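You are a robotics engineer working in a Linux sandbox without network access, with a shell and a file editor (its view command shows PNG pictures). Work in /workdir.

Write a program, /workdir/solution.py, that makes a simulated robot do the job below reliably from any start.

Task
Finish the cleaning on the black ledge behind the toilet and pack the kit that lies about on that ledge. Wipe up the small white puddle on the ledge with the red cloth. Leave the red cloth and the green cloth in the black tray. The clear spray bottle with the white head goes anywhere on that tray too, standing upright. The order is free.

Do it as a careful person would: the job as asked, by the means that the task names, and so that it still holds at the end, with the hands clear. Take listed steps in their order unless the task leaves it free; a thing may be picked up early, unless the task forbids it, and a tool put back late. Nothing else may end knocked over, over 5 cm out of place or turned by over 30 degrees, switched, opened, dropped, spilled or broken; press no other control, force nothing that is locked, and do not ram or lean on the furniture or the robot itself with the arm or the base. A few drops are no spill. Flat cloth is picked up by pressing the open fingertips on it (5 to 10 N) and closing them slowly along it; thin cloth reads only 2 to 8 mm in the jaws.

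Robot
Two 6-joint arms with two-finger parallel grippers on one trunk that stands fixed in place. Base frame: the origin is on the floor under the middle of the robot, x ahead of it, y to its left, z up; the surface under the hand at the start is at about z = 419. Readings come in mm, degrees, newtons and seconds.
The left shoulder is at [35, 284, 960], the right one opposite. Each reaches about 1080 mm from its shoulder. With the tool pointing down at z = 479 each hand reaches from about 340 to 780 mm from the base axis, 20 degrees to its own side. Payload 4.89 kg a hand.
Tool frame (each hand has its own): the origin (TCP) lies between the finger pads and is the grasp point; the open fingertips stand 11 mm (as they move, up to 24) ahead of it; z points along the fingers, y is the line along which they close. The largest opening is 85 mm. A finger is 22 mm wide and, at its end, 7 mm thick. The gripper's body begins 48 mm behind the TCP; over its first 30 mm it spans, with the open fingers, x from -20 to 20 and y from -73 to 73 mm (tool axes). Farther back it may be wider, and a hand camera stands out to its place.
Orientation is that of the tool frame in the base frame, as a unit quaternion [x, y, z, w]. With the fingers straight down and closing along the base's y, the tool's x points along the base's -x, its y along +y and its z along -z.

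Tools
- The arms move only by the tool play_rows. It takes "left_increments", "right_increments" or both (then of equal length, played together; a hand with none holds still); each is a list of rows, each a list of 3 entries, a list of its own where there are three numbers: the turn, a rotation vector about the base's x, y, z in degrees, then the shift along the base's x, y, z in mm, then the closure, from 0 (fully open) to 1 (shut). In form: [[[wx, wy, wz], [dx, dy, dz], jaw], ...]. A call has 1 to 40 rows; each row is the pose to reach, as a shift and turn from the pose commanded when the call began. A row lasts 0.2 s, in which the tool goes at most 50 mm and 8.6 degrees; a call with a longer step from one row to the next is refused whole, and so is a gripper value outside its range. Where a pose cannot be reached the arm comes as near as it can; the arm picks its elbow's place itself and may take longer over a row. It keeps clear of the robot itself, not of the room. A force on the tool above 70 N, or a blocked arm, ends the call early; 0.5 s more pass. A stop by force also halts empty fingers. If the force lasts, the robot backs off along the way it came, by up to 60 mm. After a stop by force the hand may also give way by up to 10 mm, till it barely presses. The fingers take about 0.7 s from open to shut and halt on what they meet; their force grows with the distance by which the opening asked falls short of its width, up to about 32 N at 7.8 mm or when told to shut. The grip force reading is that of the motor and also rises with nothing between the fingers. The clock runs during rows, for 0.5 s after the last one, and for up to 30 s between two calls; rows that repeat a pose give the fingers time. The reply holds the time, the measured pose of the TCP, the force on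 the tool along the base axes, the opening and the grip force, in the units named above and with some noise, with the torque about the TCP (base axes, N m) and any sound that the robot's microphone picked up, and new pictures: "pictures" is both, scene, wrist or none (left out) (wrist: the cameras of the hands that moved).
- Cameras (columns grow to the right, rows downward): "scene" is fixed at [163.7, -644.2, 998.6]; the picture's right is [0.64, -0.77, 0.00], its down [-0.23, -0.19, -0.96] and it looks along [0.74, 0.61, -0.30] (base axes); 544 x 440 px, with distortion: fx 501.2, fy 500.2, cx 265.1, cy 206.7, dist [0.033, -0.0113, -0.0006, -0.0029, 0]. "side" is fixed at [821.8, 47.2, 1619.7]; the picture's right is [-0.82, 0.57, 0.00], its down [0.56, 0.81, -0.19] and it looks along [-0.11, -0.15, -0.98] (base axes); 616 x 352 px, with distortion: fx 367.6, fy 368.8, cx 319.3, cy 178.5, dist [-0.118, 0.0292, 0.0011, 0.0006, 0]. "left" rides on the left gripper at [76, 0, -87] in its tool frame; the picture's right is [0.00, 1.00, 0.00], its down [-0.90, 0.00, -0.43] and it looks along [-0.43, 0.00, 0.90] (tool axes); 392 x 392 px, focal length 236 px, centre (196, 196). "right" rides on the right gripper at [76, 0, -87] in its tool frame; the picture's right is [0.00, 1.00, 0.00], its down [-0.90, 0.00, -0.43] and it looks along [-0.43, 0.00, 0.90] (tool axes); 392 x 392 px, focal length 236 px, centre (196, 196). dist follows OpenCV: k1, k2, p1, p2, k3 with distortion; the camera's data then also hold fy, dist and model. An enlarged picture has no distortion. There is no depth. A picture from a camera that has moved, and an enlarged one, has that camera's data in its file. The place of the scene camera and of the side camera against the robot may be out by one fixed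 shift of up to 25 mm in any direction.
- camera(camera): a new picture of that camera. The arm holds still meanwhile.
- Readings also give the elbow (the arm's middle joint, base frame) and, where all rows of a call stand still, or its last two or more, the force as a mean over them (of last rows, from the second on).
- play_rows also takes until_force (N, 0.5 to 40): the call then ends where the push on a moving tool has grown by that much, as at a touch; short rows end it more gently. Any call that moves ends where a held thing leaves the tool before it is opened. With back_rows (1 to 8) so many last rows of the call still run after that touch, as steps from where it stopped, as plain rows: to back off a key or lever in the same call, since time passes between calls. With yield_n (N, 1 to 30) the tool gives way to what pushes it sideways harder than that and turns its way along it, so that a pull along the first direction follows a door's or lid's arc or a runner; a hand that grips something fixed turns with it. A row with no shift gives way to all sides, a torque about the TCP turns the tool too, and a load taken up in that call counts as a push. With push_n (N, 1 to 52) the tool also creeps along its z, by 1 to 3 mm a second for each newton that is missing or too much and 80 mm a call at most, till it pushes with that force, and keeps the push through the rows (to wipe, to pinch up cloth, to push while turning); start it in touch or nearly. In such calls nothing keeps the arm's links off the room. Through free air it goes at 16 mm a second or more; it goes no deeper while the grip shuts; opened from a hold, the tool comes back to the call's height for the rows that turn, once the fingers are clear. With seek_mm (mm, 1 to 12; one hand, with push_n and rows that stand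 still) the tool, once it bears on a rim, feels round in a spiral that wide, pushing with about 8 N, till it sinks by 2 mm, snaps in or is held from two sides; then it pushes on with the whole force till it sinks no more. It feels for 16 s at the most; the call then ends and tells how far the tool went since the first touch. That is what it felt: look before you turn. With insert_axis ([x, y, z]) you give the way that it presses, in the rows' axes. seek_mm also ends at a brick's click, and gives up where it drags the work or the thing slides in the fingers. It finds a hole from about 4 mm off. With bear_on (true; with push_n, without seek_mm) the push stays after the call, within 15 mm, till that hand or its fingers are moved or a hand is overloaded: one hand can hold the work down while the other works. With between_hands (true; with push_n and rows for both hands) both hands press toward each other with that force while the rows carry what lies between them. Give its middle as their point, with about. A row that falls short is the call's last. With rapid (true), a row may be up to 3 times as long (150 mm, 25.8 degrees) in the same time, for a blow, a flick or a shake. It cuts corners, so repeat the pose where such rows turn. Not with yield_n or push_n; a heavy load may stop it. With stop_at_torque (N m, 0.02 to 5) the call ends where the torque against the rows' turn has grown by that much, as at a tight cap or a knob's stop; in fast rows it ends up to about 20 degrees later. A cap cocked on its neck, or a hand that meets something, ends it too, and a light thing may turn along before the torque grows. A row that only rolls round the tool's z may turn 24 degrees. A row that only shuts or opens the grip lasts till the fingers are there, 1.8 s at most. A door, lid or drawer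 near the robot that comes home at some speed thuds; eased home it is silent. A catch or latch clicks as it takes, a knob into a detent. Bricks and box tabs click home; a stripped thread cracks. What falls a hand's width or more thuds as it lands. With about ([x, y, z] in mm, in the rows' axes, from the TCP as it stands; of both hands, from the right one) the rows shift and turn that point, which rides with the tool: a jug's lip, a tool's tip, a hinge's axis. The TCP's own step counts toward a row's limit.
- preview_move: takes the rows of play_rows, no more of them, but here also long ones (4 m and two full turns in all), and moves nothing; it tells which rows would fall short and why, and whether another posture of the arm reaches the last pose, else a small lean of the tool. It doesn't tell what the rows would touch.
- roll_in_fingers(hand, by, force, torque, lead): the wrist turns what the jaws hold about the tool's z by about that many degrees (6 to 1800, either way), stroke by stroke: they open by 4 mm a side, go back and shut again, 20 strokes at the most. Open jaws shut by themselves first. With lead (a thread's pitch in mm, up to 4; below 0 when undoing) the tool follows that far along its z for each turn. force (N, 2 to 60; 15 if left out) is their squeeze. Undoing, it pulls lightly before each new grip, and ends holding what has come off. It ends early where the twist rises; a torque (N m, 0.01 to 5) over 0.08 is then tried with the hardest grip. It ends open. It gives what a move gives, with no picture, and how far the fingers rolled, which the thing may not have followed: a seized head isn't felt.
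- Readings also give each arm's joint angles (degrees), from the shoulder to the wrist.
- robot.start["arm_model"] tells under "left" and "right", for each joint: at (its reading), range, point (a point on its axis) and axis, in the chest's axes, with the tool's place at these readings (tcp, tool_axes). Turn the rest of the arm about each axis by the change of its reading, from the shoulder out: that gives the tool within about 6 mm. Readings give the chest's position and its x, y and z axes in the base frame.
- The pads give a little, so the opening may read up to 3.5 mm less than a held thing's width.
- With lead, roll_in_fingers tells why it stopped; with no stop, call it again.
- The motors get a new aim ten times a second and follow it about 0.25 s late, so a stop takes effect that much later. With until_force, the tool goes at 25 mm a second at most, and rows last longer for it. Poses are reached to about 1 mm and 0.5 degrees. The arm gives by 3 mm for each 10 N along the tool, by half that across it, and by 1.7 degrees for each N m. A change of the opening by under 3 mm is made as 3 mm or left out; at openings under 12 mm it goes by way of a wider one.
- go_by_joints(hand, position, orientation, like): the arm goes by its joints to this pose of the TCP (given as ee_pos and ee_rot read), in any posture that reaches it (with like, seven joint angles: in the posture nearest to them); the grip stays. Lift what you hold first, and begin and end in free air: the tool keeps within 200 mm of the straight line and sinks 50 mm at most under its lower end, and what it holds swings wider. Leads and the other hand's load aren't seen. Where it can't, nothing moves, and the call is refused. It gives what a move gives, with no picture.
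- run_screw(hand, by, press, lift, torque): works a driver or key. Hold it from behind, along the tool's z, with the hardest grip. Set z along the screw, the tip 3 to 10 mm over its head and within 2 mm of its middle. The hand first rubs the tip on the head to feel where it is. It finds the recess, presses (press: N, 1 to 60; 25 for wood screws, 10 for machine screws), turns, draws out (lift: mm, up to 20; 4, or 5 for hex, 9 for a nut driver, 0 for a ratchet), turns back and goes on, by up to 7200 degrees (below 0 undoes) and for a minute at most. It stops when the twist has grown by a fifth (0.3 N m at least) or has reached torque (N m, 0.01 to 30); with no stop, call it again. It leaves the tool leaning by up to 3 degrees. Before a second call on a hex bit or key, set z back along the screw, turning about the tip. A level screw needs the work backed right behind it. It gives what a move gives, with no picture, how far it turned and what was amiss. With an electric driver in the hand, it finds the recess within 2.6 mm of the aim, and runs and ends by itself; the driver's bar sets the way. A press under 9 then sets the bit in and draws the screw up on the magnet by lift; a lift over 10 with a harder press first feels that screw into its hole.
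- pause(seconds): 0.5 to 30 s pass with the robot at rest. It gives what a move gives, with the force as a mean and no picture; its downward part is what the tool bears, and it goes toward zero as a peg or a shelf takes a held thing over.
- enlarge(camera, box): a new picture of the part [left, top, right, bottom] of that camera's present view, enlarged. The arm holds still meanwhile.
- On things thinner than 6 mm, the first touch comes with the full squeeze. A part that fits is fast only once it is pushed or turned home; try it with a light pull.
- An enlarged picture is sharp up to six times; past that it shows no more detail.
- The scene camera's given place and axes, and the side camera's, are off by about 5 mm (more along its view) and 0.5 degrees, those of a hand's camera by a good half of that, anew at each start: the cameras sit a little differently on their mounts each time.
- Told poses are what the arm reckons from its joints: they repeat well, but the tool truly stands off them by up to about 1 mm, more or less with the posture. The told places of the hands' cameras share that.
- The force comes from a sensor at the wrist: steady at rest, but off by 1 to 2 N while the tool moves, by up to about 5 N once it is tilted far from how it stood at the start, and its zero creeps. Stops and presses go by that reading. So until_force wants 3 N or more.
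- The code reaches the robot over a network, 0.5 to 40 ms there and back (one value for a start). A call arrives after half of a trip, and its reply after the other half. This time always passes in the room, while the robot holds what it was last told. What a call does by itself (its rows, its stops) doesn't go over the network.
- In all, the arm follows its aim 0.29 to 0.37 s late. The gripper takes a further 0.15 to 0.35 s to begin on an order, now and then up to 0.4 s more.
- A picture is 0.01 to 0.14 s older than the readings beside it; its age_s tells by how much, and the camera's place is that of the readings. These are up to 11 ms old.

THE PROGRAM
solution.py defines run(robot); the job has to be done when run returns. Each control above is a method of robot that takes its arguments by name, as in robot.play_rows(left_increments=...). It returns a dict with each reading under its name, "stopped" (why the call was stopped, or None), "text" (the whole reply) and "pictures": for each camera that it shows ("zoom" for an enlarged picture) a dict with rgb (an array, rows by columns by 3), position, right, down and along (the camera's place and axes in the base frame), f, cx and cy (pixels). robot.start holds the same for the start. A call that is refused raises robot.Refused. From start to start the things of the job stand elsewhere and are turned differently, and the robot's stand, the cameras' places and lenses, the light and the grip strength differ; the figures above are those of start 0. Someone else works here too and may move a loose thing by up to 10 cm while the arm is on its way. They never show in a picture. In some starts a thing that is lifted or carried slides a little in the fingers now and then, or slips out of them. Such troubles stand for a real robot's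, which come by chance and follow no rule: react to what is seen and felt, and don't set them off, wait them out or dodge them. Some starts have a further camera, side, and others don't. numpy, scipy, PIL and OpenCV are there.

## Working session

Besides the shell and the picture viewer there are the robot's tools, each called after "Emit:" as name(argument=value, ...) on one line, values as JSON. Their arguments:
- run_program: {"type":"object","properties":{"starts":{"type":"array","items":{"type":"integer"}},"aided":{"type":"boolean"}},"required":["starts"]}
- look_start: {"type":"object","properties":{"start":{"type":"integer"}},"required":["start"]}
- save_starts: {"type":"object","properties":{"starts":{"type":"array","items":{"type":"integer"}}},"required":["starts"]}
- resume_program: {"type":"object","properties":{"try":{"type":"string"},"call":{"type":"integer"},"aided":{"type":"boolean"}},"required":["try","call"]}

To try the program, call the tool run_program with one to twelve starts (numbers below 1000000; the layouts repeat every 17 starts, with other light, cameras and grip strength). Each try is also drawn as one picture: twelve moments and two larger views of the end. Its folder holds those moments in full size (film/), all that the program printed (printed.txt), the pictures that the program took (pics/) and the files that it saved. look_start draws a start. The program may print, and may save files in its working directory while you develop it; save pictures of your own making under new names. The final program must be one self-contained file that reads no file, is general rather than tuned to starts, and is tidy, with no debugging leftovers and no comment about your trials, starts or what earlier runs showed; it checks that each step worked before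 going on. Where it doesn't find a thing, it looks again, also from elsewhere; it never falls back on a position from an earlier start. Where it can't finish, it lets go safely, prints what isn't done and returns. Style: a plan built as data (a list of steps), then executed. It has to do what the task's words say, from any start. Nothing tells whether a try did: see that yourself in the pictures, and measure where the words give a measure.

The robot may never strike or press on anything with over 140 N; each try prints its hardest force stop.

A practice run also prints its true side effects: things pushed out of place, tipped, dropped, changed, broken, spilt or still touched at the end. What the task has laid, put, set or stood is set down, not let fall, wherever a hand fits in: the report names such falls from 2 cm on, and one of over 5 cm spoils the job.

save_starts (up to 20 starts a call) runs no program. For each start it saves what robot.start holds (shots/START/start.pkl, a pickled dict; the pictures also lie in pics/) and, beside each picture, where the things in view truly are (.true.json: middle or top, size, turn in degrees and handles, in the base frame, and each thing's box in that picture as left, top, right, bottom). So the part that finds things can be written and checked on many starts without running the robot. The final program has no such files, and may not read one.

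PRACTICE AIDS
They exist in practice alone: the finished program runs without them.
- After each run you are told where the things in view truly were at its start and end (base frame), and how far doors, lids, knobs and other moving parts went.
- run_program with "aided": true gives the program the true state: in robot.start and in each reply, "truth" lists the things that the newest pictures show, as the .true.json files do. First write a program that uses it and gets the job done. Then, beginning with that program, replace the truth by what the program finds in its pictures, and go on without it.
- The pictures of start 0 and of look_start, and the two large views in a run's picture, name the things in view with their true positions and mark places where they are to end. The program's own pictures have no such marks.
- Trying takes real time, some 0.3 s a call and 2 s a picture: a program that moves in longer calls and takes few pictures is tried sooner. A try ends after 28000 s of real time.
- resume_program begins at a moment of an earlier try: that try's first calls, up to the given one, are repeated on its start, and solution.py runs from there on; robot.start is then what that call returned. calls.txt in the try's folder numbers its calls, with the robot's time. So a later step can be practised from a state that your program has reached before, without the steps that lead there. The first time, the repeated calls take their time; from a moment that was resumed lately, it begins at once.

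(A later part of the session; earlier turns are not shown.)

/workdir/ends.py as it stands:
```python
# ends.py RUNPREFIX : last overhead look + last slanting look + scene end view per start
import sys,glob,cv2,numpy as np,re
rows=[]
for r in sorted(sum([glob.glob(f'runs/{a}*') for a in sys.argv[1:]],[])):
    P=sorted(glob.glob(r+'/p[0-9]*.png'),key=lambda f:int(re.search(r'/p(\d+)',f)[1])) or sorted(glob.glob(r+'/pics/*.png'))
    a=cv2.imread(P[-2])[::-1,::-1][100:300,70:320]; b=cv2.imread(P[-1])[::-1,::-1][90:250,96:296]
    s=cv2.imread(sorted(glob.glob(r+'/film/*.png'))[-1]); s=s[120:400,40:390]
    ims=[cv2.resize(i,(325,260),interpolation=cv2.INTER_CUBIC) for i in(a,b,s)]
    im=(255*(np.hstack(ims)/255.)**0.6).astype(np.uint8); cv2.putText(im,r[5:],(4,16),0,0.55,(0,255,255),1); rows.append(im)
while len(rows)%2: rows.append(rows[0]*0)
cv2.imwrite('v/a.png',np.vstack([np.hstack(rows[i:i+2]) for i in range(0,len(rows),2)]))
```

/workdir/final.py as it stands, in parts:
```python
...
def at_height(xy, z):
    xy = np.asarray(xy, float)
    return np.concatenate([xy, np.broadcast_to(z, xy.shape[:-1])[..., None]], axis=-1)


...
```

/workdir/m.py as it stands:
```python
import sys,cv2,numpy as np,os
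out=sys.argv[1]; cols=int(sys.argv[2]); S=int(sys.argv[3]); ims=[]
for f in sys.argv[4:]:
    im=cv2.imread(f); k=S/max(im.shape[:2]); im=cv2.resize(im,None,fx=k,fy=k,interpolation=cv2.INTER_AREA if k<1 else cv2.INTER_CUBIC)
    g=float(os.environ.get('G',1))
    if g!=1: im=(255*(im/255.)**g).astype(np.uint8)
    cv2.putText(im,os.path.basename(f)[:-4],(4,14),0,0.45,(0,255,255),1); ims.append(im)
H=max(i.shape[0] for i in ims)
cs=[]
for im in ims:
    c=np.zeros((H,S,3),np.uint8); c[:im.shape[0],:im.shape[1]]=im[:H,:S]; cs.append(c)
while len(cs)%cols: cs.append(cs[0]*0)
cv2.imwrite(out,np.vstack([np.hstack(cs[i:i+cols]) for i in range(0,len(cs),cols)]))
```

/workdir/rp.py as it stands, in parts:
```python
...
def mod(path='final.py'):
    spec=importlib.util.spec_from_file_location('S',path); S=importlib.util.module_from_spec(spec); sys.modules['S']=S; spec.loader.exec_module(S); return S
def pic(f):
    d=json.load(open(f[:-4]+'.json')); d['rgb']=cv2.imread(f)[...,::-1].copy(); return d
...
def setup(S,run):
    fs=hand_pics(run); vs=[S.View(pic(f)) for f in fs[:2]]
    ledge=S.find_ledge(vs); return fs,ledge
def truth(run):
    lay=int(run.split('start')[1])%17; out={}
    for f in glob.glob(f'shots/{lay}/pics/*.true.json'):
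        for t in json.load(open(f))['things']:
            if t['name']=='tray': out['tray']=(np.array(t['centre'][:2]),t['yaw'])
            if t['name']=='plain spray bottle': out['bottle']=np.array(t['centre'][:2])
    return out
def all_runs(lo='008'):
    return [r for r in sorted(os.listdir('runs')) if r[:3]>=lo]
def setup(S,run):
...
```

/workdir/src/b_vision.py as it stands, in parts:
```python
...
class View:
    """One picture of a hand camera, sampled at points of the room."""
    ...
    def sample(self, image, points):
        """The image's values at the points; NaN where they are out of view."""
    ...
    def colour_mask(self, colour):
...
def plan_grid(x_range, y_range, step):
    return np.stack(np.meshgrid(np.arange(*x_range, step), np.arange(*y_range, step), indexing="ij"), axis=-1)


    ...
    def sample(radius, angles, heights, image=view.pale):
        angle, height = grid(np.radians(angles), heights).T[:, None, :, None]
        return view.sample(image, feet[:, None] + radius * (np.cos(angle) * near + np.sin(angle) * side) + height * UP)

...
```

Emit:
run_program(starts=[85,86,87,88,91,92,93,94,97,98,99,106])

```text
start 85: the program ran to its end; ended at 222 s after 128 calls; force stops 0; side effects: none; picture: runs/014_start85/film.png
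truly, at the start (base frame, mm): cleaning cloth middle [860.0, -241.0, 595.0], its own corners [[787.0, -190.0, 591.0], [786.0, -201.0, 591.0], [786.0, -199.0, 595.0], [792.0, -190.0, 596.0]], 27% lying open; tray middle [835.0, 182.0, 597.0], turned -95.0 degrees; cleaning cloth middle [864.0, -463.0, 598.0], its own corners [[809.0, -363.0, 591.0], [807.0, -379.0, 596.0], [792.0, -377.0, 599.0], [817.0, -367.0, 605.0]], 28% lying open; plain spray bottle middle [870.0, -335.0, 671.0], turned -90.0 degrees; plain spray trigger middle [870.0, -310.0, 763.0], turned to -0.0 degrees (shut 0.0, open 22.0); plain spray head middle [870.0, -329.0, 695.0], turned -90.0 degrees; flush button middle [885.0, -240.0, 998.0], slid to -0.0 (shut 0.0, open 12.0); hand spray middle [718.0, 152.0, 445.0], turned -90.0 degrees; hand spray trigger middle [760.0, 152.0, 465.0], turned to -0.0 degrees (shut 0.0, open 10.0)
truly, at the end (base frame, mm): cleaning cloth middle [869.0, 235.0, 608.0], its own corners [[808.0, 248.0, 595.0], [814.0, 265.0, 594.0], [825.0, 290.0, 597.0], [832.0, 294.0, 594.0]], 20% lying open; tray middle [835.0, 182.0, 597.0], turned -95.0 degrees; cleaning cloth middle [802.0, 139.0, 614.0], its own corners [[743.0, 188.0, 596.0], [745.0, 183.0, 600.0], [730.0, 188.0, 608.0], [755.0, 200.0, 608.0]], 19% lying open; plain spray bottle middle [890.0, 96.0, 675.0], turned -82.0 degrees; flush button middle [885.0, -240.0, 998.0], slid to -0.0 (shut 0.0, open 12.0); plain spray trigger middle [886.0, 121.0, 767.0], turned to -0.0 degrees (shut 0.0, open 22.0); plain spray head middle [889.0, 102.0, 699.0], turned -82.0 degrees; hand spray middle [718.0, 152.0, 445.0], turned -90.0 degrees; hand spray trigger middle [760.0, 152.0, 465.0], turned to -0.0 degrees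 (shut 0.0, open 10.0)
truly, parts that move: plain spray trigger turns from 0 (shut) to 22 (open) degrees: -0 at the start, -0 to -0 on the way, -0 at the end; flush button slides from 0 (shut) to 12 (open) mm: -0 at the start, -0 to -0 on the way, -0 at the end; hand spray trigger turns from 0 (shut) to 10 (open) degrees: -0 at the start, -0 to -0 on the way, -0 at the end; toilet lid turns from 0 (shut) to 99 (open) degrees: -0 at the start, -0 to -0 on the way, -0 at the end; toilet seat turns from 0 (shut) to 97 (open) degrees: -0 at the start, -0 to -0 on the way, -0 at the end; angle valve knob turns from 0 (shut) to 90 (open) degrees: 90 at the start, 90 to 90 on the way, 90 at the end
find the ledge and the kit
wipe up the puddle with the red cloth
lay the red cloth in the tray
stand the spray bottle on the tray
lay the green cloth in the tray
All done.

start 86: the program ran to its end; ended at 266 s after 154 calls; force stops 0; side effects: none; picture: runs/014_start86/film.png
truly, at the start (base frame, mm): cleaning cloth middle [910.0, -241.0, 595.0], its own corners [[837.0, -189.0, 591.0], [836.0, -201.0, 591.0], [836.0, -199.0, 595.0], [842.0, -189.0, 596.0]], 27% lying open; tray middle [864.0, 159.0, 597.0], turned -98.0 degrees; cleaning cloth middle [914.0, -463.0, 598.0], its own corners [[859.0, -363.0, 591.0], [857.0, -378.0, 596.0], [842.0, -377.0, 599.0], [867.0, -367.0, 605.0]], 28% lying open; plain spray bottle middle [920.0, -335.0, 671.0], turned -90.0 degrees; plain spray head middle [920.0, -329.0, 695.0], turned -90.0 degrees; plain spray trigger middle [920.0, -310.0, 763.0], turned to -0.0 degrees (shut 0.0, open 22.0); toilet lid middle [550.0, -227.0, 412.0], turned to -0.0 degrees (shut 0.0, open 99.0)
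truly, at the end (base frame, mm): cleaning cloth middle [903.0, 225.0, 606.0], its own corners [[841.0, 252.0, 594.0], [854.0, 270.0, 596.0], [857.0, 279.0, 598.0], [864.0, 279.0, 597.0]], 18% lying open; tray middle [864.0, 159.0, 597.0], turned -98.0 degrees; cleaning cloth middle [860.0, 179.0, 617.0], its own corners [[807.0, 254.0, 595.0], [805.0, 238.0, 599.0], [788.0, 238.0, 601.0], [812.0, 251.0, 608.0]], 23% lying open; plain spray bottle middle [919.0, 70.0, 675.0], turned -82.0 degrees; flush button middle [935.0, -240.0, 998.0], slid to -0.0 (shut 0.0, open 12.0); plain spray trigger middle [916.0, 95.0, 767.0], turned to -0.0 degrees (shut 0.0, open 22.0); plain spray head middle [918.0, 76.0, 699.0], turned -82.0 degrees; hand spray middle [768.0, 152.0, 445.0], turned -90.0 degrees; hand spray trigger middle [810.0, 152.0, 465.0], turned to -0.0 degrees (shut 0.0, open 10.0)
truly, parts that move: plain spray trigger turns from 0 (shut) to 22 (open) degrees: -0 at the start, -0 to -0 on the way, -0 at the end; toilet lid turns from 0 (shut) to 99 (open) degrees: -0 at the start, -0 to -0 on the way, -0 at the end; flush button slides from 0 (shut) to 12 (open) mm: -0 at the start, -0 to -0 on the way, -0 at the end; hand spray trigger turns from 0 (shut) to 10 (open) degrees: -0 at the start, -0 to -0 on the way, -0 at the end; toilet seat turns from 0 (shut) to 97 (open) degrees: -0 at the start, -0 to -0 on the way, -0 at the end; angle valve knob turns from 0 (shut) to 90 (open) degrees: 90 at the start, 90 to 90 on the way, 90 at the end
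find the ledge and the kit
wipe up the puddle with the red cloth
lay the red cloth in the tray
  setback: the red cloth slipped out of the fingers
lay the red cloth in the tray
stand the spray bottle on the tray
lay the green cloth in the tray
All done.

start 87: the program ran to its end; ended at 217 s after 128 calls; force stops 0; side effects: none; picture: runs/014_start87/film.png
truly, at the start (base frame, mm): cleaning cloth middle [810.0, -191.0, 595.0], its own corners [[737.0, -140.0, 591.0], [736.0, -151.0, 591.0], [736.0, -149.0, 595.0], [742.0, -140.0, 596.0]], 27% lying open; tray middle [769.0, 242.0, 597.0], turned 79.0 degrees; cleaning cloth middle [814.0, -413.0, 598.0], its own corners [[759.0, -313.0, 591.0], [757.0, -329.0, 596.0], [742.0, -327.0, 599.0], [767.0, -317.0, 605.0]], 28% lying open; plain spray bottle middle [820.0, -285.0, 671.0], turned -90.0 degrees; plain spray head middle [820.0, -279.0, 695.0], turned -90.0 degrees; plain spray trigger middle [820.0, -260.0, 763.0], turned to -0.0 degrees (shut 0.0, open 22.0); flush button middle [835.0, -190.0, 998.0], slid to -0.0 (shut 0.0, open 12.0); hand spray middle [668.0, 202.0, 445.0], turned -90.0 degrees; hand spray trigger middle [710.0, 202.0, 465.0], turned to -0.0 degrees (shut 0.0, open 10.0)
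truly, at the end (base frame, mm): cleaning cloth middle [815.0, 297.0, 614.0], its own corners [[772.0, 334.0, 595.0], [755.0, 329.0, 603.0], [756.0, 335.0, 607.0], [766.0, 341.0, 598.0]], 17% lying open; tray middle [769.0, 242.0, 597.0], turned 79.0 degrees; cleaning cloth middle [735.0, 207.0, 613.0], its own corners [[686.0, 277.0, 596.0], [684.0, 265.0, 600.0], [671.0, 270.0, 608.0], [696.0, 275.0, 609.0]], 20% lying open; plain spray bottle middle [819.0, 152.0, 675.0], turned -91.0 degrees; plain spray trigger middle [820.0, 177.0, 767.0], turned to -0.0 degrees (shut 0.0, open 22.0); plain spray head middle [819.0, 158.0, 699.0], turned -91.0 degrees; flush button middle [835.0, -190.0, 998.0], slid to -0.0 (shut 0.0, open 12.0); hand spray middle [668.0, 202.0, 445.0], turned -90.0 degrees; hand spray trigger middle [710.0, 202.0, 465.0], turned to -0.0 degrees (shut 0.0, open 10.0)
truly, parts that move: plain spray trigger turns from 0 (shut) to 22 (open) degrees: -0 at the start, -0 to -0 on the way, -0 at the end; flush button slides from 0 (shut) to 12 (open) mm: -0 at the start, -0 to -0 on the way, -0 at the end; hand spray trigger turns from 0 (shut) to 10 (open) degrees: -0 at the start, -0 to -0 on the way, -0 at the end; toilet lid turns from 0 (shut) to 99 (open) degrees: -0 at the start, -0 to -0 on the way, -0 at the end; angle valve knob turns from 0 (shut) to 90 (open) degrees: 90 at the start, 90 to 90 on the way, 90 at the end; toilet seat turns from 0 (shut) to 97 (open) degrees: -0 at the start, -0 to -0 on the way, -0 at the end
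find the ledge and the kit
wipe up the puddle with the red cloth
lay the red cloth in the tray
stand the spray bottle on the tray
lay the green cloth in the tray
All done.

start 88: the program ran to its end; ended at 271 s after 156 calls; force stops 0; side effects: none; picture: runs/014_start88/film.png
truly, at the start (base frame, mm): cleaning cloth middle [960.0, -141.0, 595.0], its own corners [[887.0, -90.0, 591.0], [886.0, -101.0, 591.0], [886.0, -99.0, 595.0], [892.0, -90.0, 596.0]], 27% lying open; tray middle [919.0, 270.0, 597.0], turned -2.0 degrees; cleaning cloth middle [964.0, -363.0, 598.0], its own corners [[909.0, -263.0, 591.0], [907.0, -279.0, 596.0], [892.0, -277.0, 599.0], [917.0, -267.0, 605.0]], 28% lying open; plain spray bottle middle [970.0, -235.0, 671.0], turned -90.0 degrees; plain spray head middle [970.0, -229.0, 695.0], turned -90.0 degrees; plain spray trigger middle [970.0, -210.0, 763.0], turned to -0.0 degrees (shut 0.0, open 22.0); flush button middle [985.0, -140.0, 998.0], slid to -0.0 (shut 0.0, open 12.0)
truly, at the end (base frame, mm): cleaning cloth middle [974.0, 309.0, 611.0], its own corners [[916.0, 339.0, 594.0], [924.0, 358.0, 594.0], [918.0, 360.0, 597.0], [926.0, 362.0, 594.0]], 17% lying open; tray middle [919.0, 270.0, 597.0], turned -2.0 degrees; cleaning cloth middle [876.0, 269.0, 617.0], its own corners [[808.0, 304.0, 596.0], [816.0, 285.0, 600.0], [800.0, 285.0, 606.0], [822.0, 304.0, 604.0]], 19% lying open; plain spray bottle middle [981.0, 214.0, 675.0], turned -89.0 degrees; plain spray trigger middle [980.0, 239.0, 767.0], turned to -0.0 degrees (shut 0.0, open 22.0); plain spray head middle [981.0, 220.0, 699.0], turned -89.0 degrees; flush button middle [985.0, -140.0, 998.0], slid to -0.0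 (shut 0.0, open 12.0); hand spray middle [818.0, 252.0, 445.0], turned -90.0 degrees; hand spray trigger middle [860.0, 252.0, 465.0], turned to -0.0 degrees (shut 0.0, open 10.0)
truly, parts that move: plain spray trigger turns from 0 (shut) to 22 (open) degrees: -0 at the start, -0 to -0 on the way, -0 at the end; flush button slides from 0 (shut) to 12 (open) mm: -0 at the start, -0 to -0 on the way, -0 at the end; hand spray trigger turns from 0 (shut) to 10 (open) degrees: -0 at the start, -0 to -0 on the way, -0 at the end; toilet lid turns from 0 (shut) to 99 (open) degrees: -0 at the start, -0 to -0 on the way, -0 at the end; toilet seat turns from 0 (shut) to 97 (open) degrees: -0 at the start, -0 to -0 on the way, -0 at the end; angle valve knob turns from 0 (shut) to 90 (open) degrees: 90 at the start, 90 to 90 on the way, 90 at the end
find the ledge and the kit
wipe up the puddle with the red cloth
lay the red cloth in the tray
stand the spray bottle on the tray
lay the green cloth in the tray
All done.

start 91: the program ran to its end; ended at 256 s after 156 calls; force stops 0; side effects: none; picture: runs/014_start91/film.png
truly, at the start (base frame, mm): cleaning cloth middle [960.0, -141.0, 595.0], its own corners [[887.0, -90.0, 591.0], [886.0, -101.0, 591.0], [886.0, -99.0, 595.0], [892.0, -90.0, 596.0]], 27% lying open; tray middle [921.0, 206.0, 597.0], turned 179.0 degrees; cleaning cloth middle [964.0, -363.0, 598.0], its own corners [[909.0, -263.0, 591.0], [907.0, -279.0, 596.0], [892.0, -277.0, 599.0], [917.0, -267.0, 605.0]], 28% lying open; plain spray bottle middle [970.0, -235.0, 671.0], turned -90.0 degrees; plain spray head middle [970.0, -229.0, 695.0], turned -90.0 degrees; plain spray trigger middle [970.0, -210.0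, 763.0], turned to -0.0 degrees (shut 0.0, open 22.0); hand spray middle [818.0, 252.0, 445.0], turned -90.0 degrees
truly, at the end (base frame, mm): cleaning cloth middle [969.0, 249.0, 609.0], its own corners [[904.0, 256.0, 595.0], [907.0, 278.0, 597.0], [909.0, 289.0, 596.0], [913.0, 284.0, 594.0]], 18% lying open; tray middle [921.0, 206.0, 597.0], turned 179.0 degrees; cleaning cloth middle [888.0, 206.0, 616.0], its own corners [[821.0, 240.0, 596.0], [826.0, 237.0, 600.0], [811.0, 238.0, 604.0], [833.0, 254.0, 607.0]], 19% lying open; plain spray bottle middle [990.0, 155.0, 675.0], turned -90.0 degrees; plain spray trigger middle [989.0, 180.0, 767.0], turned to -0.0 degrees (shut 0.0, open 22.0); plain spray head middle [990.0, 161.0, 699.0], turned -90.0 degrees; flush button middle [985.0, -140.0, 998.0], slid to -0.0 (shut 0.0, open 12.0); hand spray middle [818.0, 252.0, 445.0], turned -90.0 degrees; hand spray trigger middle [860.0, 252.0, 465.0], turned to -0.0 degrees (shut 0.0, open 10.0)
truly, parts that move: plain spray trigger turns from 0 (shut) to 22 (open) degrees: -0 at the start, -0 to -0 on the way, -0 at the end; flush button slides from 0 (shut) to 12 (open) mm: -0 at the start, -0 to -0 on the way, -0 at the end; hand spray trigger turns from 0 (shut) to 10 (open) degrees: -0 at the start, -0 to -0 on the way, -0 at the end; toilet lid turns from 0 (shut) to 99 (open) degrees: -0 at the start, -0 to -0 on the way, -0 at the end; angle valve knob turns from 0 (shut) to 90 (open) degrees: 90 at the start, 90 to 90 on the way, 90 at the end; toilet seat turns from 0 (shut) to 97 (open) degrees: -0 at the start, -0 to -0 on the way, -0 at the end
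find the ledge and the kit
wipe up the puddle with the red cloth
lay the red cloth in the tray
stand the spray bottle on the tray
lay the green cloth in the tray
All done.

start 92: the program ran to its end; ended at 227 s after 129 calls; force stops 0; side effects: none; picture: runs/014_start92/film.png
truly, at the start (base frame, mm): cleaning cloth middle [910.0, -241.0, 595.0], its own corners [[837.0, -189.0, 591.0], [836.0, -201.0, 591.0], [836.0, -199.0, 595.0], [842.0, -189.0, 596.0]], 27% lying open; tray middle [892.0, 117.0, 597.0], turned -90.0 degrees; cleaning cloth middle [914.0, -463.0, 598.0], its own corners [[859.0, -363.0, 591.0], [857.0, -378.0, 596.0], [842.0, -377.0, 599.0], [867.0, -367.0, 605.0]], 28% lying open; plain spray bottle middle [920.0, -335.0, 671.0], turned -90.0 degrees; plain spray head middle [920.0, -329.0, 695.0], turned -90.0 degrees; plain spray trigger middle [920.0, -310.0, 763.0], turned to -0.0 degrees (shut 0.0, open 22.0); flush button middle [935.0, -240.0, 998.0], slid to -0.0 (shut 0.0, open 12.0)
truly, at the end (base frame, mm): cleaning cloth middle [917.0, 176.0, 613.0], its own corners [[851.0, 192.0, 594.0], [849.0, 189.0, 606.0], [847.0, 193.0, 607.0], [855.0, 204.0, 600.0]], 17% lying open; tray middle [892.0, 117.0, 597.0], turned -90.0 degrees; cleaning cloth middle [853.0, 79.0, 617.0], its own corners [[795.0, 111.0, 605.0], [795.0, 105.0, 609.0], [787.0, 139.0, 611.0], [803.0, 136.0, 606.0]], 18% lying open; plain spray bottle middle [951.0, 37.0, 675.0], turned -90.0 degrees; flush button middle [935.0, -240.0, 998.0], slid to -0.0 (shut 0.0, open 12.0); plain spray trigger middle [950.0, 62.0, 767.0], turned to -0.0 degrees (shut 0.0, open 22.0); plain spray head middle [951.0, 43.0, 699.0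], turned -90.0 degrees; hand spray middle [768.0, 152.0, 445.0], turned -90.0 degrees; hand spray trigger middle [810.0, 152.0, 465.0], turned to -0.0 degrees (shut 0.0, open 10.0)
truly, parts that move: plain spray trigger turns from 0 (shut) to 22 (open) degrees: -0 at the start, -0 to -0 on the way, -0 at the end; flush button slides from 0 (shut) to 12 (open) mm: -0 at the start, -0 to -0 on the way, -0 at the end; hand spray trigger turns from 0 (shut) to 10 (open) degrees: -0 at the start, -0 to -0 on the way, -0 at the end; toilet lid turns from 0 (shut) to 99 (open) degrees: -0 at the start, -0 to -0 on the way, -0 at the end; toilet seat turns from 0 (shut) to 97 (open) degrees: -0 at the start, -0 to -0 on the way, -0 at the end; angle valve knob turns from 0 (shut) to 90 (open) degrees: 90 at the start, 90 to 90 on the way, 90 at the end
find the ledge and the kit
wipe up the puddle with the red cloth
lay the red cloth in the tray
stand the spray bottle on the tray
lay the green cloth in the tray
All done.

start 93: the program ran to its end; ended at 198 s after 112 calls; force stops 0; side effects: none; picture: runs/014_start93/film.png
truly, at the start (base frame, mm): cleaning cloth middle [910.0, -241.0, 595.0], its own corners [[837.0, -189.0, 591.0], [836.0, -201.0, 591.0], [836.0, -199.0, 595.0], [842.0, -189.0, 596.0]], 27% lying open; tray middle [885.0, 105.0, 597.0], turned -94.0 degrees; cleaning cloth middle [914.0, -463.0, 598.0], its own corners [[859.0, -363.0, 591.0], [857.0, -378.0, 596.0], [842.0, -377.0, 599.0], [867.0, -367.0, 605.0]], 28% lying open; plain spray bottle middle [920.0, -335.0, 671.0], turned -90.0 degrees; plain spray head middle [920.0, -329.0, 695.0], turned -90.0 degrees; plain spray trigger middle [920.0, -310.0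, 763.0], turned to -0.0 degrees (shut 0.0, open 22.0); toilet lid middle [550.0, -227.0, 412.0], turned to -0.0 degrees (shut 0.0, open 99.0)
truly, at the end (base frame, mm): cleaning cloth middle [906.0, 185.0, 610.0], its own corners [[839.0, 191.0, 594.0], [844.0, 211.0, 594.0], [847.0, 222.0, 595.0], [853.0, 226.0, 594.0]], 19% lying open; tray middle [885.0, 105.0, 597.0], turned -94.0 degrees; cleaning cloth middle [853.0, 69.0, 614.0], its own corners [[795.0, 132.0, 596.0], [795.0, 118.0, 600.0], [781.0, 120.0, 609.0], [805.0, 131.0, 609.0]], 20% lying open; plain spray bottle middle [941.0, 26.0, 675.0], turned -82.0 degrees; flush button middle [935.0, -240.0, 998.0], slid to -0.0 (shut 0.0, open 12.0); plain spray trigger middle [938.0, 51.0, 767.0], turned to -0.0 degrees (shut 0.0, open 22.0); plain spray head middle [940.0, 32.0, 699.0], turned -82.0 degrees; hand spray middle [768.0, 152.0, 445.0], turned -90.0 degrees; hand spray trigger middle [810.0, 152.0, 465.0], turned to -0.0 degrees (shut 0.0, open 10.0)
truly, parts that move: plain spray trigger turns from 0 (shut) to 22 (open) degrees: -0 at the start, -0 to -0 on the way, -0 at the end; toilet lid turns from 0 (shut) to 99 (open) degrees: -0 at the start, -0 to -0 on the way, -0 at the end; flush button slides from 0 (shut) to 12 (open) mm: -0 at the start, -0 to -0 on the way, -0 at the end; hand spray trigger turns from 0 (shut) to 10 (open) degrees: -0 at the start, -0 to -0 on the way, -0 at the end; toilet seat turns from 0 (shut) to 97 (open) degrees: -0 at the start, -0 to -0 on the way, -0 at the end; angle valve knob turns from 0 (shut) to 90 (open) degrees: 90 at the start, 90 to 90 on the way, 90 at the end
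find the ledge and the kit
wipe up the puddle with the red cloth
lay the red cloth in the tray
stand the spray bottle on the tray
lay the green cloth in the tray
All done.

start 94: the program ran to its end; ended at 220 s after 127 calls; force stops 0; side effects: none; picture: runs/014_start94/film.png
truly, at the start (base frame, mm): cleaning cloth middle [860.0, -191.0, 595.0], its own corners [[787.0, -139.0, 591.0], [786.0, -151.0, 591.0], [786.0, -149.0, 595.0], [792.0, -139.0, 596.0]], 27% lying open; tray middle [816.0, 199.0, 597.0], turned -106.0 degrees; cleaning cloth middle [864.0, -413.0, 598.0], its own corners [[809.0, -313.0, 591.0], [807.0, -328.0, 596.0], [792.0, -327.0, 599.0], [817.0, -317.0, 605.0]], 28% lying open; plain spray bottle middle [870.0, -285.0, 671.0], turned -90.0 degrees; plain spray head middle [870.0, -279.0, 695.0], turned -90.0 degrees; plain spray trigger middle [870.0, -260.0, 763.0], turned to -0.0 degrees (shut 0.0, open 22.0); flush button middle [885.0, -190.0, 998.0], slid to -0.0 (shut 0.0, open 12.0); hand spray middle [718.0, 202.0, 445.0], turned -90.0 degrees; hand spray trigger middle [760.0, 202.0, 465.0], turned to -0.0 degrees (shut 0.0, open 10.0)
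truly, at the end (base frame, mm): cleaning cloth middle [862.0, 248.0, 613.0], its own corners [[802.0, 265.0, 595.0], [821.0, 288.0, 594.0], [821.0, 302.0, 599.0], [828.0, 305.0, 597.0]], 17% lying open; tray middle [816.0, 199.0, 597.0], turned -106.0 degrees; cleaning cloth middle [773.0, 170.0, 616.0], its own corners [[725.0, 218.0, 597.0], [731.0, 212.0, 600.0], [728.0, 246.0, 606.0], [745.0, 237.0, 605.0]], 18% lying open; plain spray bottle middle [853.0, 103.0, 675.0], turned -90.0 degrees; plain spray trigger middle [853.0, 128.0, 767.0], turned to -0.0 degrees (shut 0.0, open 22.0); plain spray head middle [853.0, 109.0, 699.0], turned -90.0 degrees; flush button middle [885.0, -190.0, 998.0], slid to -0.0 (shut 0.0, open 12.0); hand spray middle [718.0, 202.0, 445.0], turned -90.0 degrees; hand spray trigger middle [760.0, 202.0, 465.0], turned to -0.0 degrees (shut 0.0, open 10.0)
truly, parts that move: plain spray trigger turns from 0 (shut) to 22 (open) degrees: -0 at the start, -0 to -0 on the way, -0 at the end; flush button slides from 0 (shut) to 12 (open) mm: -0 at the start, -0 to -0 on the way, -0 at the end; hand spray trigger turns from 0 (shut) to 10 (open) degrees: -0 at the start, -0 to -0 on the way, -0 at the end; toilet lid turns from 0 (shut) to 99 (open) degrees: -0 at the start, -0 to -0 on the way, -0 at the end; angle valve knob turns from 0 (shut) to 90 (open) degrees: 90 at the start, 90 to 90 on the way, 90 at the end; toilet seat turns from 0 (shut) to 97 (open) degrees: -0 at the start, -0 to -0 on the way, -0 at the end
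find the ledge and the kit
wipe up the puddle with the red cloth
lay the red cloth in the tray
stand the spray bottle on the tray
lay the green cloth in the tray
All done.

start 97: the program ran to its end; ended at 228 s after 130 calls; force stops 0; side effects: none; picture: runs/014_start97/film.png
truly, at the start (base frame, mm): cleaning cloth middle [810.0, -191.0, 595.0], its own corners [[737.0, -139.0, 591.0], [736.0, -151.0, 591.0], [736.0, -149.0, 595.0], [742.0, -139.0, 596.0]], 27% lying open; tray middle [766.0, 209.0, 597.0], turned 99.0 degrees; cleaning cloth middle [814.0, -413.0, 598.0], its own corners [[759.0, -313.0, 591.0], [757.0, -328.0, 596.0], [742.0, -327.0, 599.0], [767.0, -317.0, 605.0]], 28% lying open; plain spray bottle middle [820.0, -285.0, 671.0], turned -90.0 degrees; plain spray head middle [820.0, -279.0, 695.0], turned -90.0 degrees; plain spray trigger middle [820.0, -260.0, 763.0], turned to -0.0 degrees (shut 0.0, open 22.0); flush button middle [835.0, -190.0, 998.0], slid to -0.0 (shut 0.0, open 12.0); squeegee middle [590.0, -810.0, 812.0], turned -2.0 degrees
truly, at the end (base frame, mm): cleaning cloth middle [787.0, 276.0, 606.0], its own corners [[726.0, 322.0, 594.0], [722.0, 321.0, 611.0], [722.0, 320.0, 616.0], [731.0, 331.0, 607.0]], 23% lying open; tray middle [766.0, 209.0, 597.0], turned 99.0 degrees; cleaning cloth middle [740.0, 166.0, 616.0], its own corners [[678.0, 213.0, 596.0], [681.0, 204.0, 600.0], [666.0, 206.0, 607.0], [692.0, 223.0, 605.0]], 18% lying open; plain spray bottle middle [840.0, 140.0, 675.0], turned -89.0 degrees; plain spray trigger middle [839.0, 165.0, 767.0], turned to -0.0 degrees (shut 0.0, open 22.0); plain spray head middle [840.0, 146.0, 699.0], turned -89.0 degrees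; flush button middle [835.0, -190.0, 998.0], slid to -0.0 (shut 0.0, open 12.0); hand spray middle [668.0, 202.0, 445.0], turned -90.0 degrees; hand spray trigger middle [710.0, 202.0, 465.0], turned to -0.0 degrees (shut 0.0, open 10.0)
truly, parts that move: plain spray trigger turns from 0 (shut) to 22 (open) degrees: -0 at the start, -0 to -0 on the way, -0 at the end; flush button slides from 0 (shut) to 12 (open) mm: -0 at the start, -0 to -0 on the way, -0 at the end; hand spray trigger turns from 0 (shut) to 10 (open) degrees: -0 at the start, -0 to -0 on the way, -0 at the end; toilet lid turns from 0 (shut) to 99 (open) degrees: -0 at the start, -0 to -0 on the way, -0 at the end; angle valve knob turns from 0 (shut) to 90 (open) degrees: 90 at the start, 90 to 90 on the way, 90 at the end; toilet seat turns from 0 (shut) to 97 (open) degrees: -0 at the start, -0 to -0 on the way, -0 at the end
find the ledge and the kit
wipe up the puddle with the red cloth
lay the red cloth in the tray
stand the spray bottle on the tray
lay the green cloth in the tray
All done.

start 98: the program ran to its end; ended at 222 s after 128 calls; force stops 0; side effects: none; picture: runs/014_start98/film.png
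truly, at the start (base frame, mm): cleaning cloth middle [960.0, -291.0, 595.0], its own corners [[887.0, -240.0, 591.0], [886.0, -251.0, 591.0], [886.0, -249.0, 595.0], [892.0, -240.0, 596.0]], 27% lying open; tray middle [909.0, 47.0, 597.0], turned -95.0 degrees; cleaning cloth middle [964.0, -513.0, 598.0], its own corners [[909.0, -413.0, 591.0], [907.0, -429.0, 596.0], [892.0, -427.0, 599.0], [917.0, -417.0, 605.0]], 28% lying open; plain spray bottle middle [970.0, -385.0, 671.0], turned -90.0 degrees; plain spray trigger middle [970.0, -360.0, 763.0], turned to -0.0 degrees (shut 0.0, open 22.0); plain spray head middle [970.0, -379.0, 695.0], turned -90.0 degrees; flush button middle [985.0, -290.0, 998.0], slid to -0.0 (shut 0.0, open 12.0); toilet lid middle [600.0, -277.0, 412.0], turned to -0.0 degrees (shut 0.0, open 99.0)
truly, at the end (base frame, mm): cleaning cloth middle [931.0, -21.0, 607.0], its own corners [[876.0, 14.0, 595.0], [870.0, 13.0, 598.0], [863.0, 13.0, 605.0], [871.0, 19.0, 597.0]], 21% lying open; tray middle [909.0, 47.0, 597.0], turned -95.0 degrees; cleaning cloth middle [893.0, 91.0, 614.0], its own corners [[836.0, 143.0, 595.0], [838.0, 143.0, 600.0], [825.0, 153.0, 600.0], [849.0, 162.0, 603.0]], 21% lying open; plain spray bottle middle [978.0, 69.0, 675.0], turned -60.0 degrees; flush button middle [985.0, -290.0, 998.0], slid to -0.0 (shut 0.0, open 12.0); plain spray trigger middle [966.0, 91.0, 767.0], turned to -0.0 degrees (shut 0.0, open 22.0); plain spray head middle [975.0, 74.0, 699.0], turned -60.0 degrees; hand spray middle [818.0, 102.0, 445.0], turned -90.0 degrees
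truly, parts that move: plain spray trigger turns from 0 (shut) to 22 (open) degrees: -0 at the start, -0 to -0 on the way, -0 at the end; flush button slides from 0 (shut) to 12 (open) mm: -0 at the start, -0 to -0 on the way, -0 at the end; toilet lid turns from 0 (shut) to 99 (open) degrees: -0 at the start, -0 to -0 on the way, -0 at the end; hand spray trigger turns from 0 (shut) to 10 (open) degrees: -0 at the start, -0 to -0 on the way, -0 at the end; toilet seat turns from 0 (shut) to 97 (open) degrees: -0 at the start, -0 to -0 on the way, -0 at the end; angle valve knob turns from 0 (shut) to 90 (open) degrees: 90 at the start, 90 to 90 on the way, 90 at the end
find the ledge and the kit
wipe up the puddle with the red cloth
  setback: some of the puddle is left
wipe up the puddle with the red cloth
lay the red cloth in the tray
stand the spray bottle on the tray
lay the green cloth in the tray
All done.

start 99: the program ran to its end; ended at 233 s after 141 calls; force stops 0; side effects: none; picture: runs/014_start99/film.png
truly, at the start (base frame, mm): cleaning cloth middle [960.0, -191.0, 595.0], its own corners [[887.0, -139.0, 591.0], [886.0, -151.0, 591.0], [886.0, -149.0, 595.0], [892.0, -139.0, 596.0]], 27% lying open; tray middle [923.0, 169.0, 597.0], turned 97.0 degrees; cleaning cloth middle [964.0, -413.0, 598.0], its own corners [[909.0, -313.0, 591.0], [907.0, -328.0, 596.0], [892.0, -327.0, 599.0], [917.0, -317.0, 605.0]], 28% lying open; plain spray bottle middle [970.0, -285.0, 671.0], turned -90.0 degrees; hand spray middle [818.0, 202.0, 445.0], turned -90.0 degrees; hand spray trigger middle [860.0, 202.0, 465.0], turned to -0.0 degrees (shut 0.0, open 10.0); plain spray head middle [970.0, -279.0, 695.0], turned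 -90.0 degrees; plain spray trigger middle [970.0, -260.0, 763.0], turned to -0.0 degrees (shut 0.0, open 22.0); squeegee middle [740.0, -810.0, 812.0], turned -2.0 degrees
truly, at the end (base frame, mm): cleaning cloth middle [894.0, 111.0, 609.0], its own corners [[834.0, 147.0, 594.0], [828.0, 144.0, 604.0], [825.0, 147.0, 606.0], [831.0, 153.0, 603.0]], 21% lying open; tray middle [923.0, 169.0, 597.0], turned 97.0 degrees; cleaning cloth middle [942.0, 217.0, 617.0], its own corners [[867.0, 212.0, 597.0], [874.0, 211.0, 611.0], [861.0, 211.0, 624.0], [876.0, 227.0, 610.0]], 16% lying open; plain spray bottle middle [994.0, 99.0, 675.0], turned -86.0 degrees; plain spray trigger middle [993.0, 124.0, 767.0], turned to -0.0 degrees (shut 0.0, open 22.0); flush button middle [985.0, -190.0, 998.0], slid to -0.0 (shut 0.0, open 12.0); plain spray head middle [994.0, 105.0, 699.0], turned -86.0 degrees; hand spray middle [818.0, 202.0, 445.0], turned -90.0 degrees; hand spray trigger middle [860.0, 202.0, 465.0], turned to -0.0 degrees (shut 0.0, open 10.0)
truly, parts that move: hand spray trigger turns from 0 (shut) to 10 (open) degrees: -0 at the start, -0 to -0 on the way, -0 at the end; plain spray trigger turns from 0 (shut) to 22 (open) degrees: -0 at the start, -0 to -0 on the way, -0 at the end; flush button slides from 0 (shut) to 12 (open) mm: -0 at the start, -0 to -0 on the way, -0 at the end; toilet lid turns from 0 (shut) to 99 (open) degrees: -0 at the start, -0 to -0 on the way, -0 at the end; toilet seat turns from 0 (shut) to 97 (open) degrees: -0 at the start, -0 to -0 on the way, -0 at the end; angle valve knob turns from 0 (shut) to 90 (open) degrees: 90 at the start, 90 to 90 on the way, 90 at the end
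find the ledge and the kit
wipe up the puddle with the red cloth
lay the red cloth in the tray
stand the spray bottle on the tray
lay the green cloth in the tray
All done.

start 106: the program ran to its end; ended at 221 s after 131 calls; force stops 0; side effects: none; picture: runs/014_start106/film.png
truly, at the start (base frame, mm): cleaning cloth middle [910.0, -141.0, 595.0], its own corners [[837.0, -89.0, 591.0], [836.0, -101.0, 591.0], [836.0, -99.0, 595.0], [842.0, -89.0, 596.0]], 27% lying open; tray middle [869.0, 223.0, 597.0], turned -103.0 degrees; cleaning cloth middle [914.0, -363.0, 598.0], its own corners [[859.0, -263.0, 591.0], [857.0, -278.0, 596.0], [842.0, -277.0, 599.0], [867.0, -267.0, 605.0]], 28% lying open; plain spray bottle middle [920.0, -235.0, 671.0], turned -90.0 degrees; plain spray head middle [920.0, -229.0, 695.0], turned -90.0 degrees; plain spray trigger middle [920.0, -210.0, 763.0], turned to -0.0 degrees (shut 0.0, open 22.0); flush button middle [935.0, -140.0, 998.0], slid to -0.0 (shut 0.0, open 12.0); squeegee middle [690.0, -760.0, 812.0], turned -2.0 degrees; funnel middle [915.0, -735.0, 844.0], turned -90.0 degrees
truly, at the end (base frame, mm): cleaning cloth middle [824.0, 184.0, 607.0], its own corners [[756.0, 165.0, 602.0], [751.0, 166.0, 608.0], [748.0, 166.0, 610.0], [748.0, 173.0, 608.0]], 22% lying open; tray middle [869.0, 223.0, 597.0], turned -103.0 degrees; cleaning cloth middle [916.0, 253.0, 621.0], its own corners [[852.0, 243.0, 595.0], [864.0, 280.0, 597.0], [859.0, 309.0, 601.0], [876.0, 310.0, 600.0]], 18% lying open; plain spray bottle middle [899.0, 128.0, 675.0], turned -74.0 degrees; plain spray trigger middle [893.0, 152.0, 767.0], turned to -0.0 degrees (shut 0.0, open 22.0);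 plain spray head middle [898.0, 134.0, 699.0], turned -74.0 degrees; flush button middle [935.0, -140.0, 998.0], slid to -0.0 (shut 0.0, open 12.0); hand spray middle [768.0, 252.0, 445.0], turned -90.0 degrees; hand spray trigger middle [810.0, 252.0, 465.0], turned to -0.0 degrees (shut 0.0, open 10.0)
truly, parts that move: plain spray trigger turns from 0 (shut) to 22 (open) degrees: -0 at the start, -0 to -0 on the way, -0 at the end; flush button slides from 0 (shut) to 12 (open) mm: -0 at the start, -0 to -0 on the way, -0 at the end; hand spray trigger turns from 0 (shut) to 10 (open) degrees: -0 at the start, -0 to -0 on the way, -0 at the end; toilet lid turns from 0 (shut) to 99 (open) degrees: -0 at the start, -0 to -0 on the way, -0 at the end; angle valve knob turns from 0 (shut) to 90 (open) degrees: 90 at the start, 90 to 90 on the way, 90 at the end; toilet seat turns from 0 (shut) to 97 (open) degrees: -0 at the start, -0 to -0 on the way, -0 at the end
find the ledge and the kit
wipe up the puddle with the red cloth
lay the red cloth in the tray
stand the spray bottle on the tray
lay the green cloth in the tray
All done.
```

```bash
cd /workdir && python3 ends.py 014 && python3 - <<'EOF'
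import cv2
im=cv2.imread('v/a.png'); cv2.imwrite('v/a.png',cv2.resize(im,None,fx=0.75,fy=0.75,interpolation=cv2.INTER_AREA))
EOF
cat > t20.py <<'EOF'
from rp import *
S=mod(); ims=[]
for run in all_runs('014'):
    fs,L=setup(S,run); P=truth(run)['bottle']+[-14,226]
    vs=[(f,S.View(pic(f))) for f in fs]
    plan=S.plan_grid((P[0]-65,P[0]+65),(P[1]-65,P[1]+65),1.0)[:130,:130]; G=S.at_height(plan,L.top)
    def clear(v):
        m=v.sample(v.colour_mask('red')+v.colour_mask('green'),G[20:110,20:110]); return v.eye[2]>880 and np.isfinite(m).all() and m.max()==0
    ok=[(f,v) for f,v in vs[2:] if clear(v) and abs(v.eye[1]-P[1])<330]
    t=[np.nan_to_num(np.stack([v.sample(np.ascontiguousarray(v.rgb[...,c]),G) for c in(2,1,0)],-1))[::-1,::-1] for _,v in(ok[0],ok[-1])]
    im=(255*(np.hstack(t)/255)**0.6).astype(np.uint8).copy(); cv2.putText(im,run[9:]+' / pic '+os.path.basename(ok[-1][0])[:3],(2,12),0,0.45,(0,255,255),1); ims.append(np.pad(im,((0,4),(0,6),(0,0))))
cv2.imwrite('v/b.png',np.vstack([np.hstack(ims[i:i+4]) for i in range(0,12,4)]))
EOF
python3 t20.py; python3 m.py v/c.png 6 250 $(ls runs/014_start86/pics/*.png | sed -n 15,20p) $(ls runs/014_start98/pics/*.png | sed -n 14,19p)
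```

```text
(no output)
```

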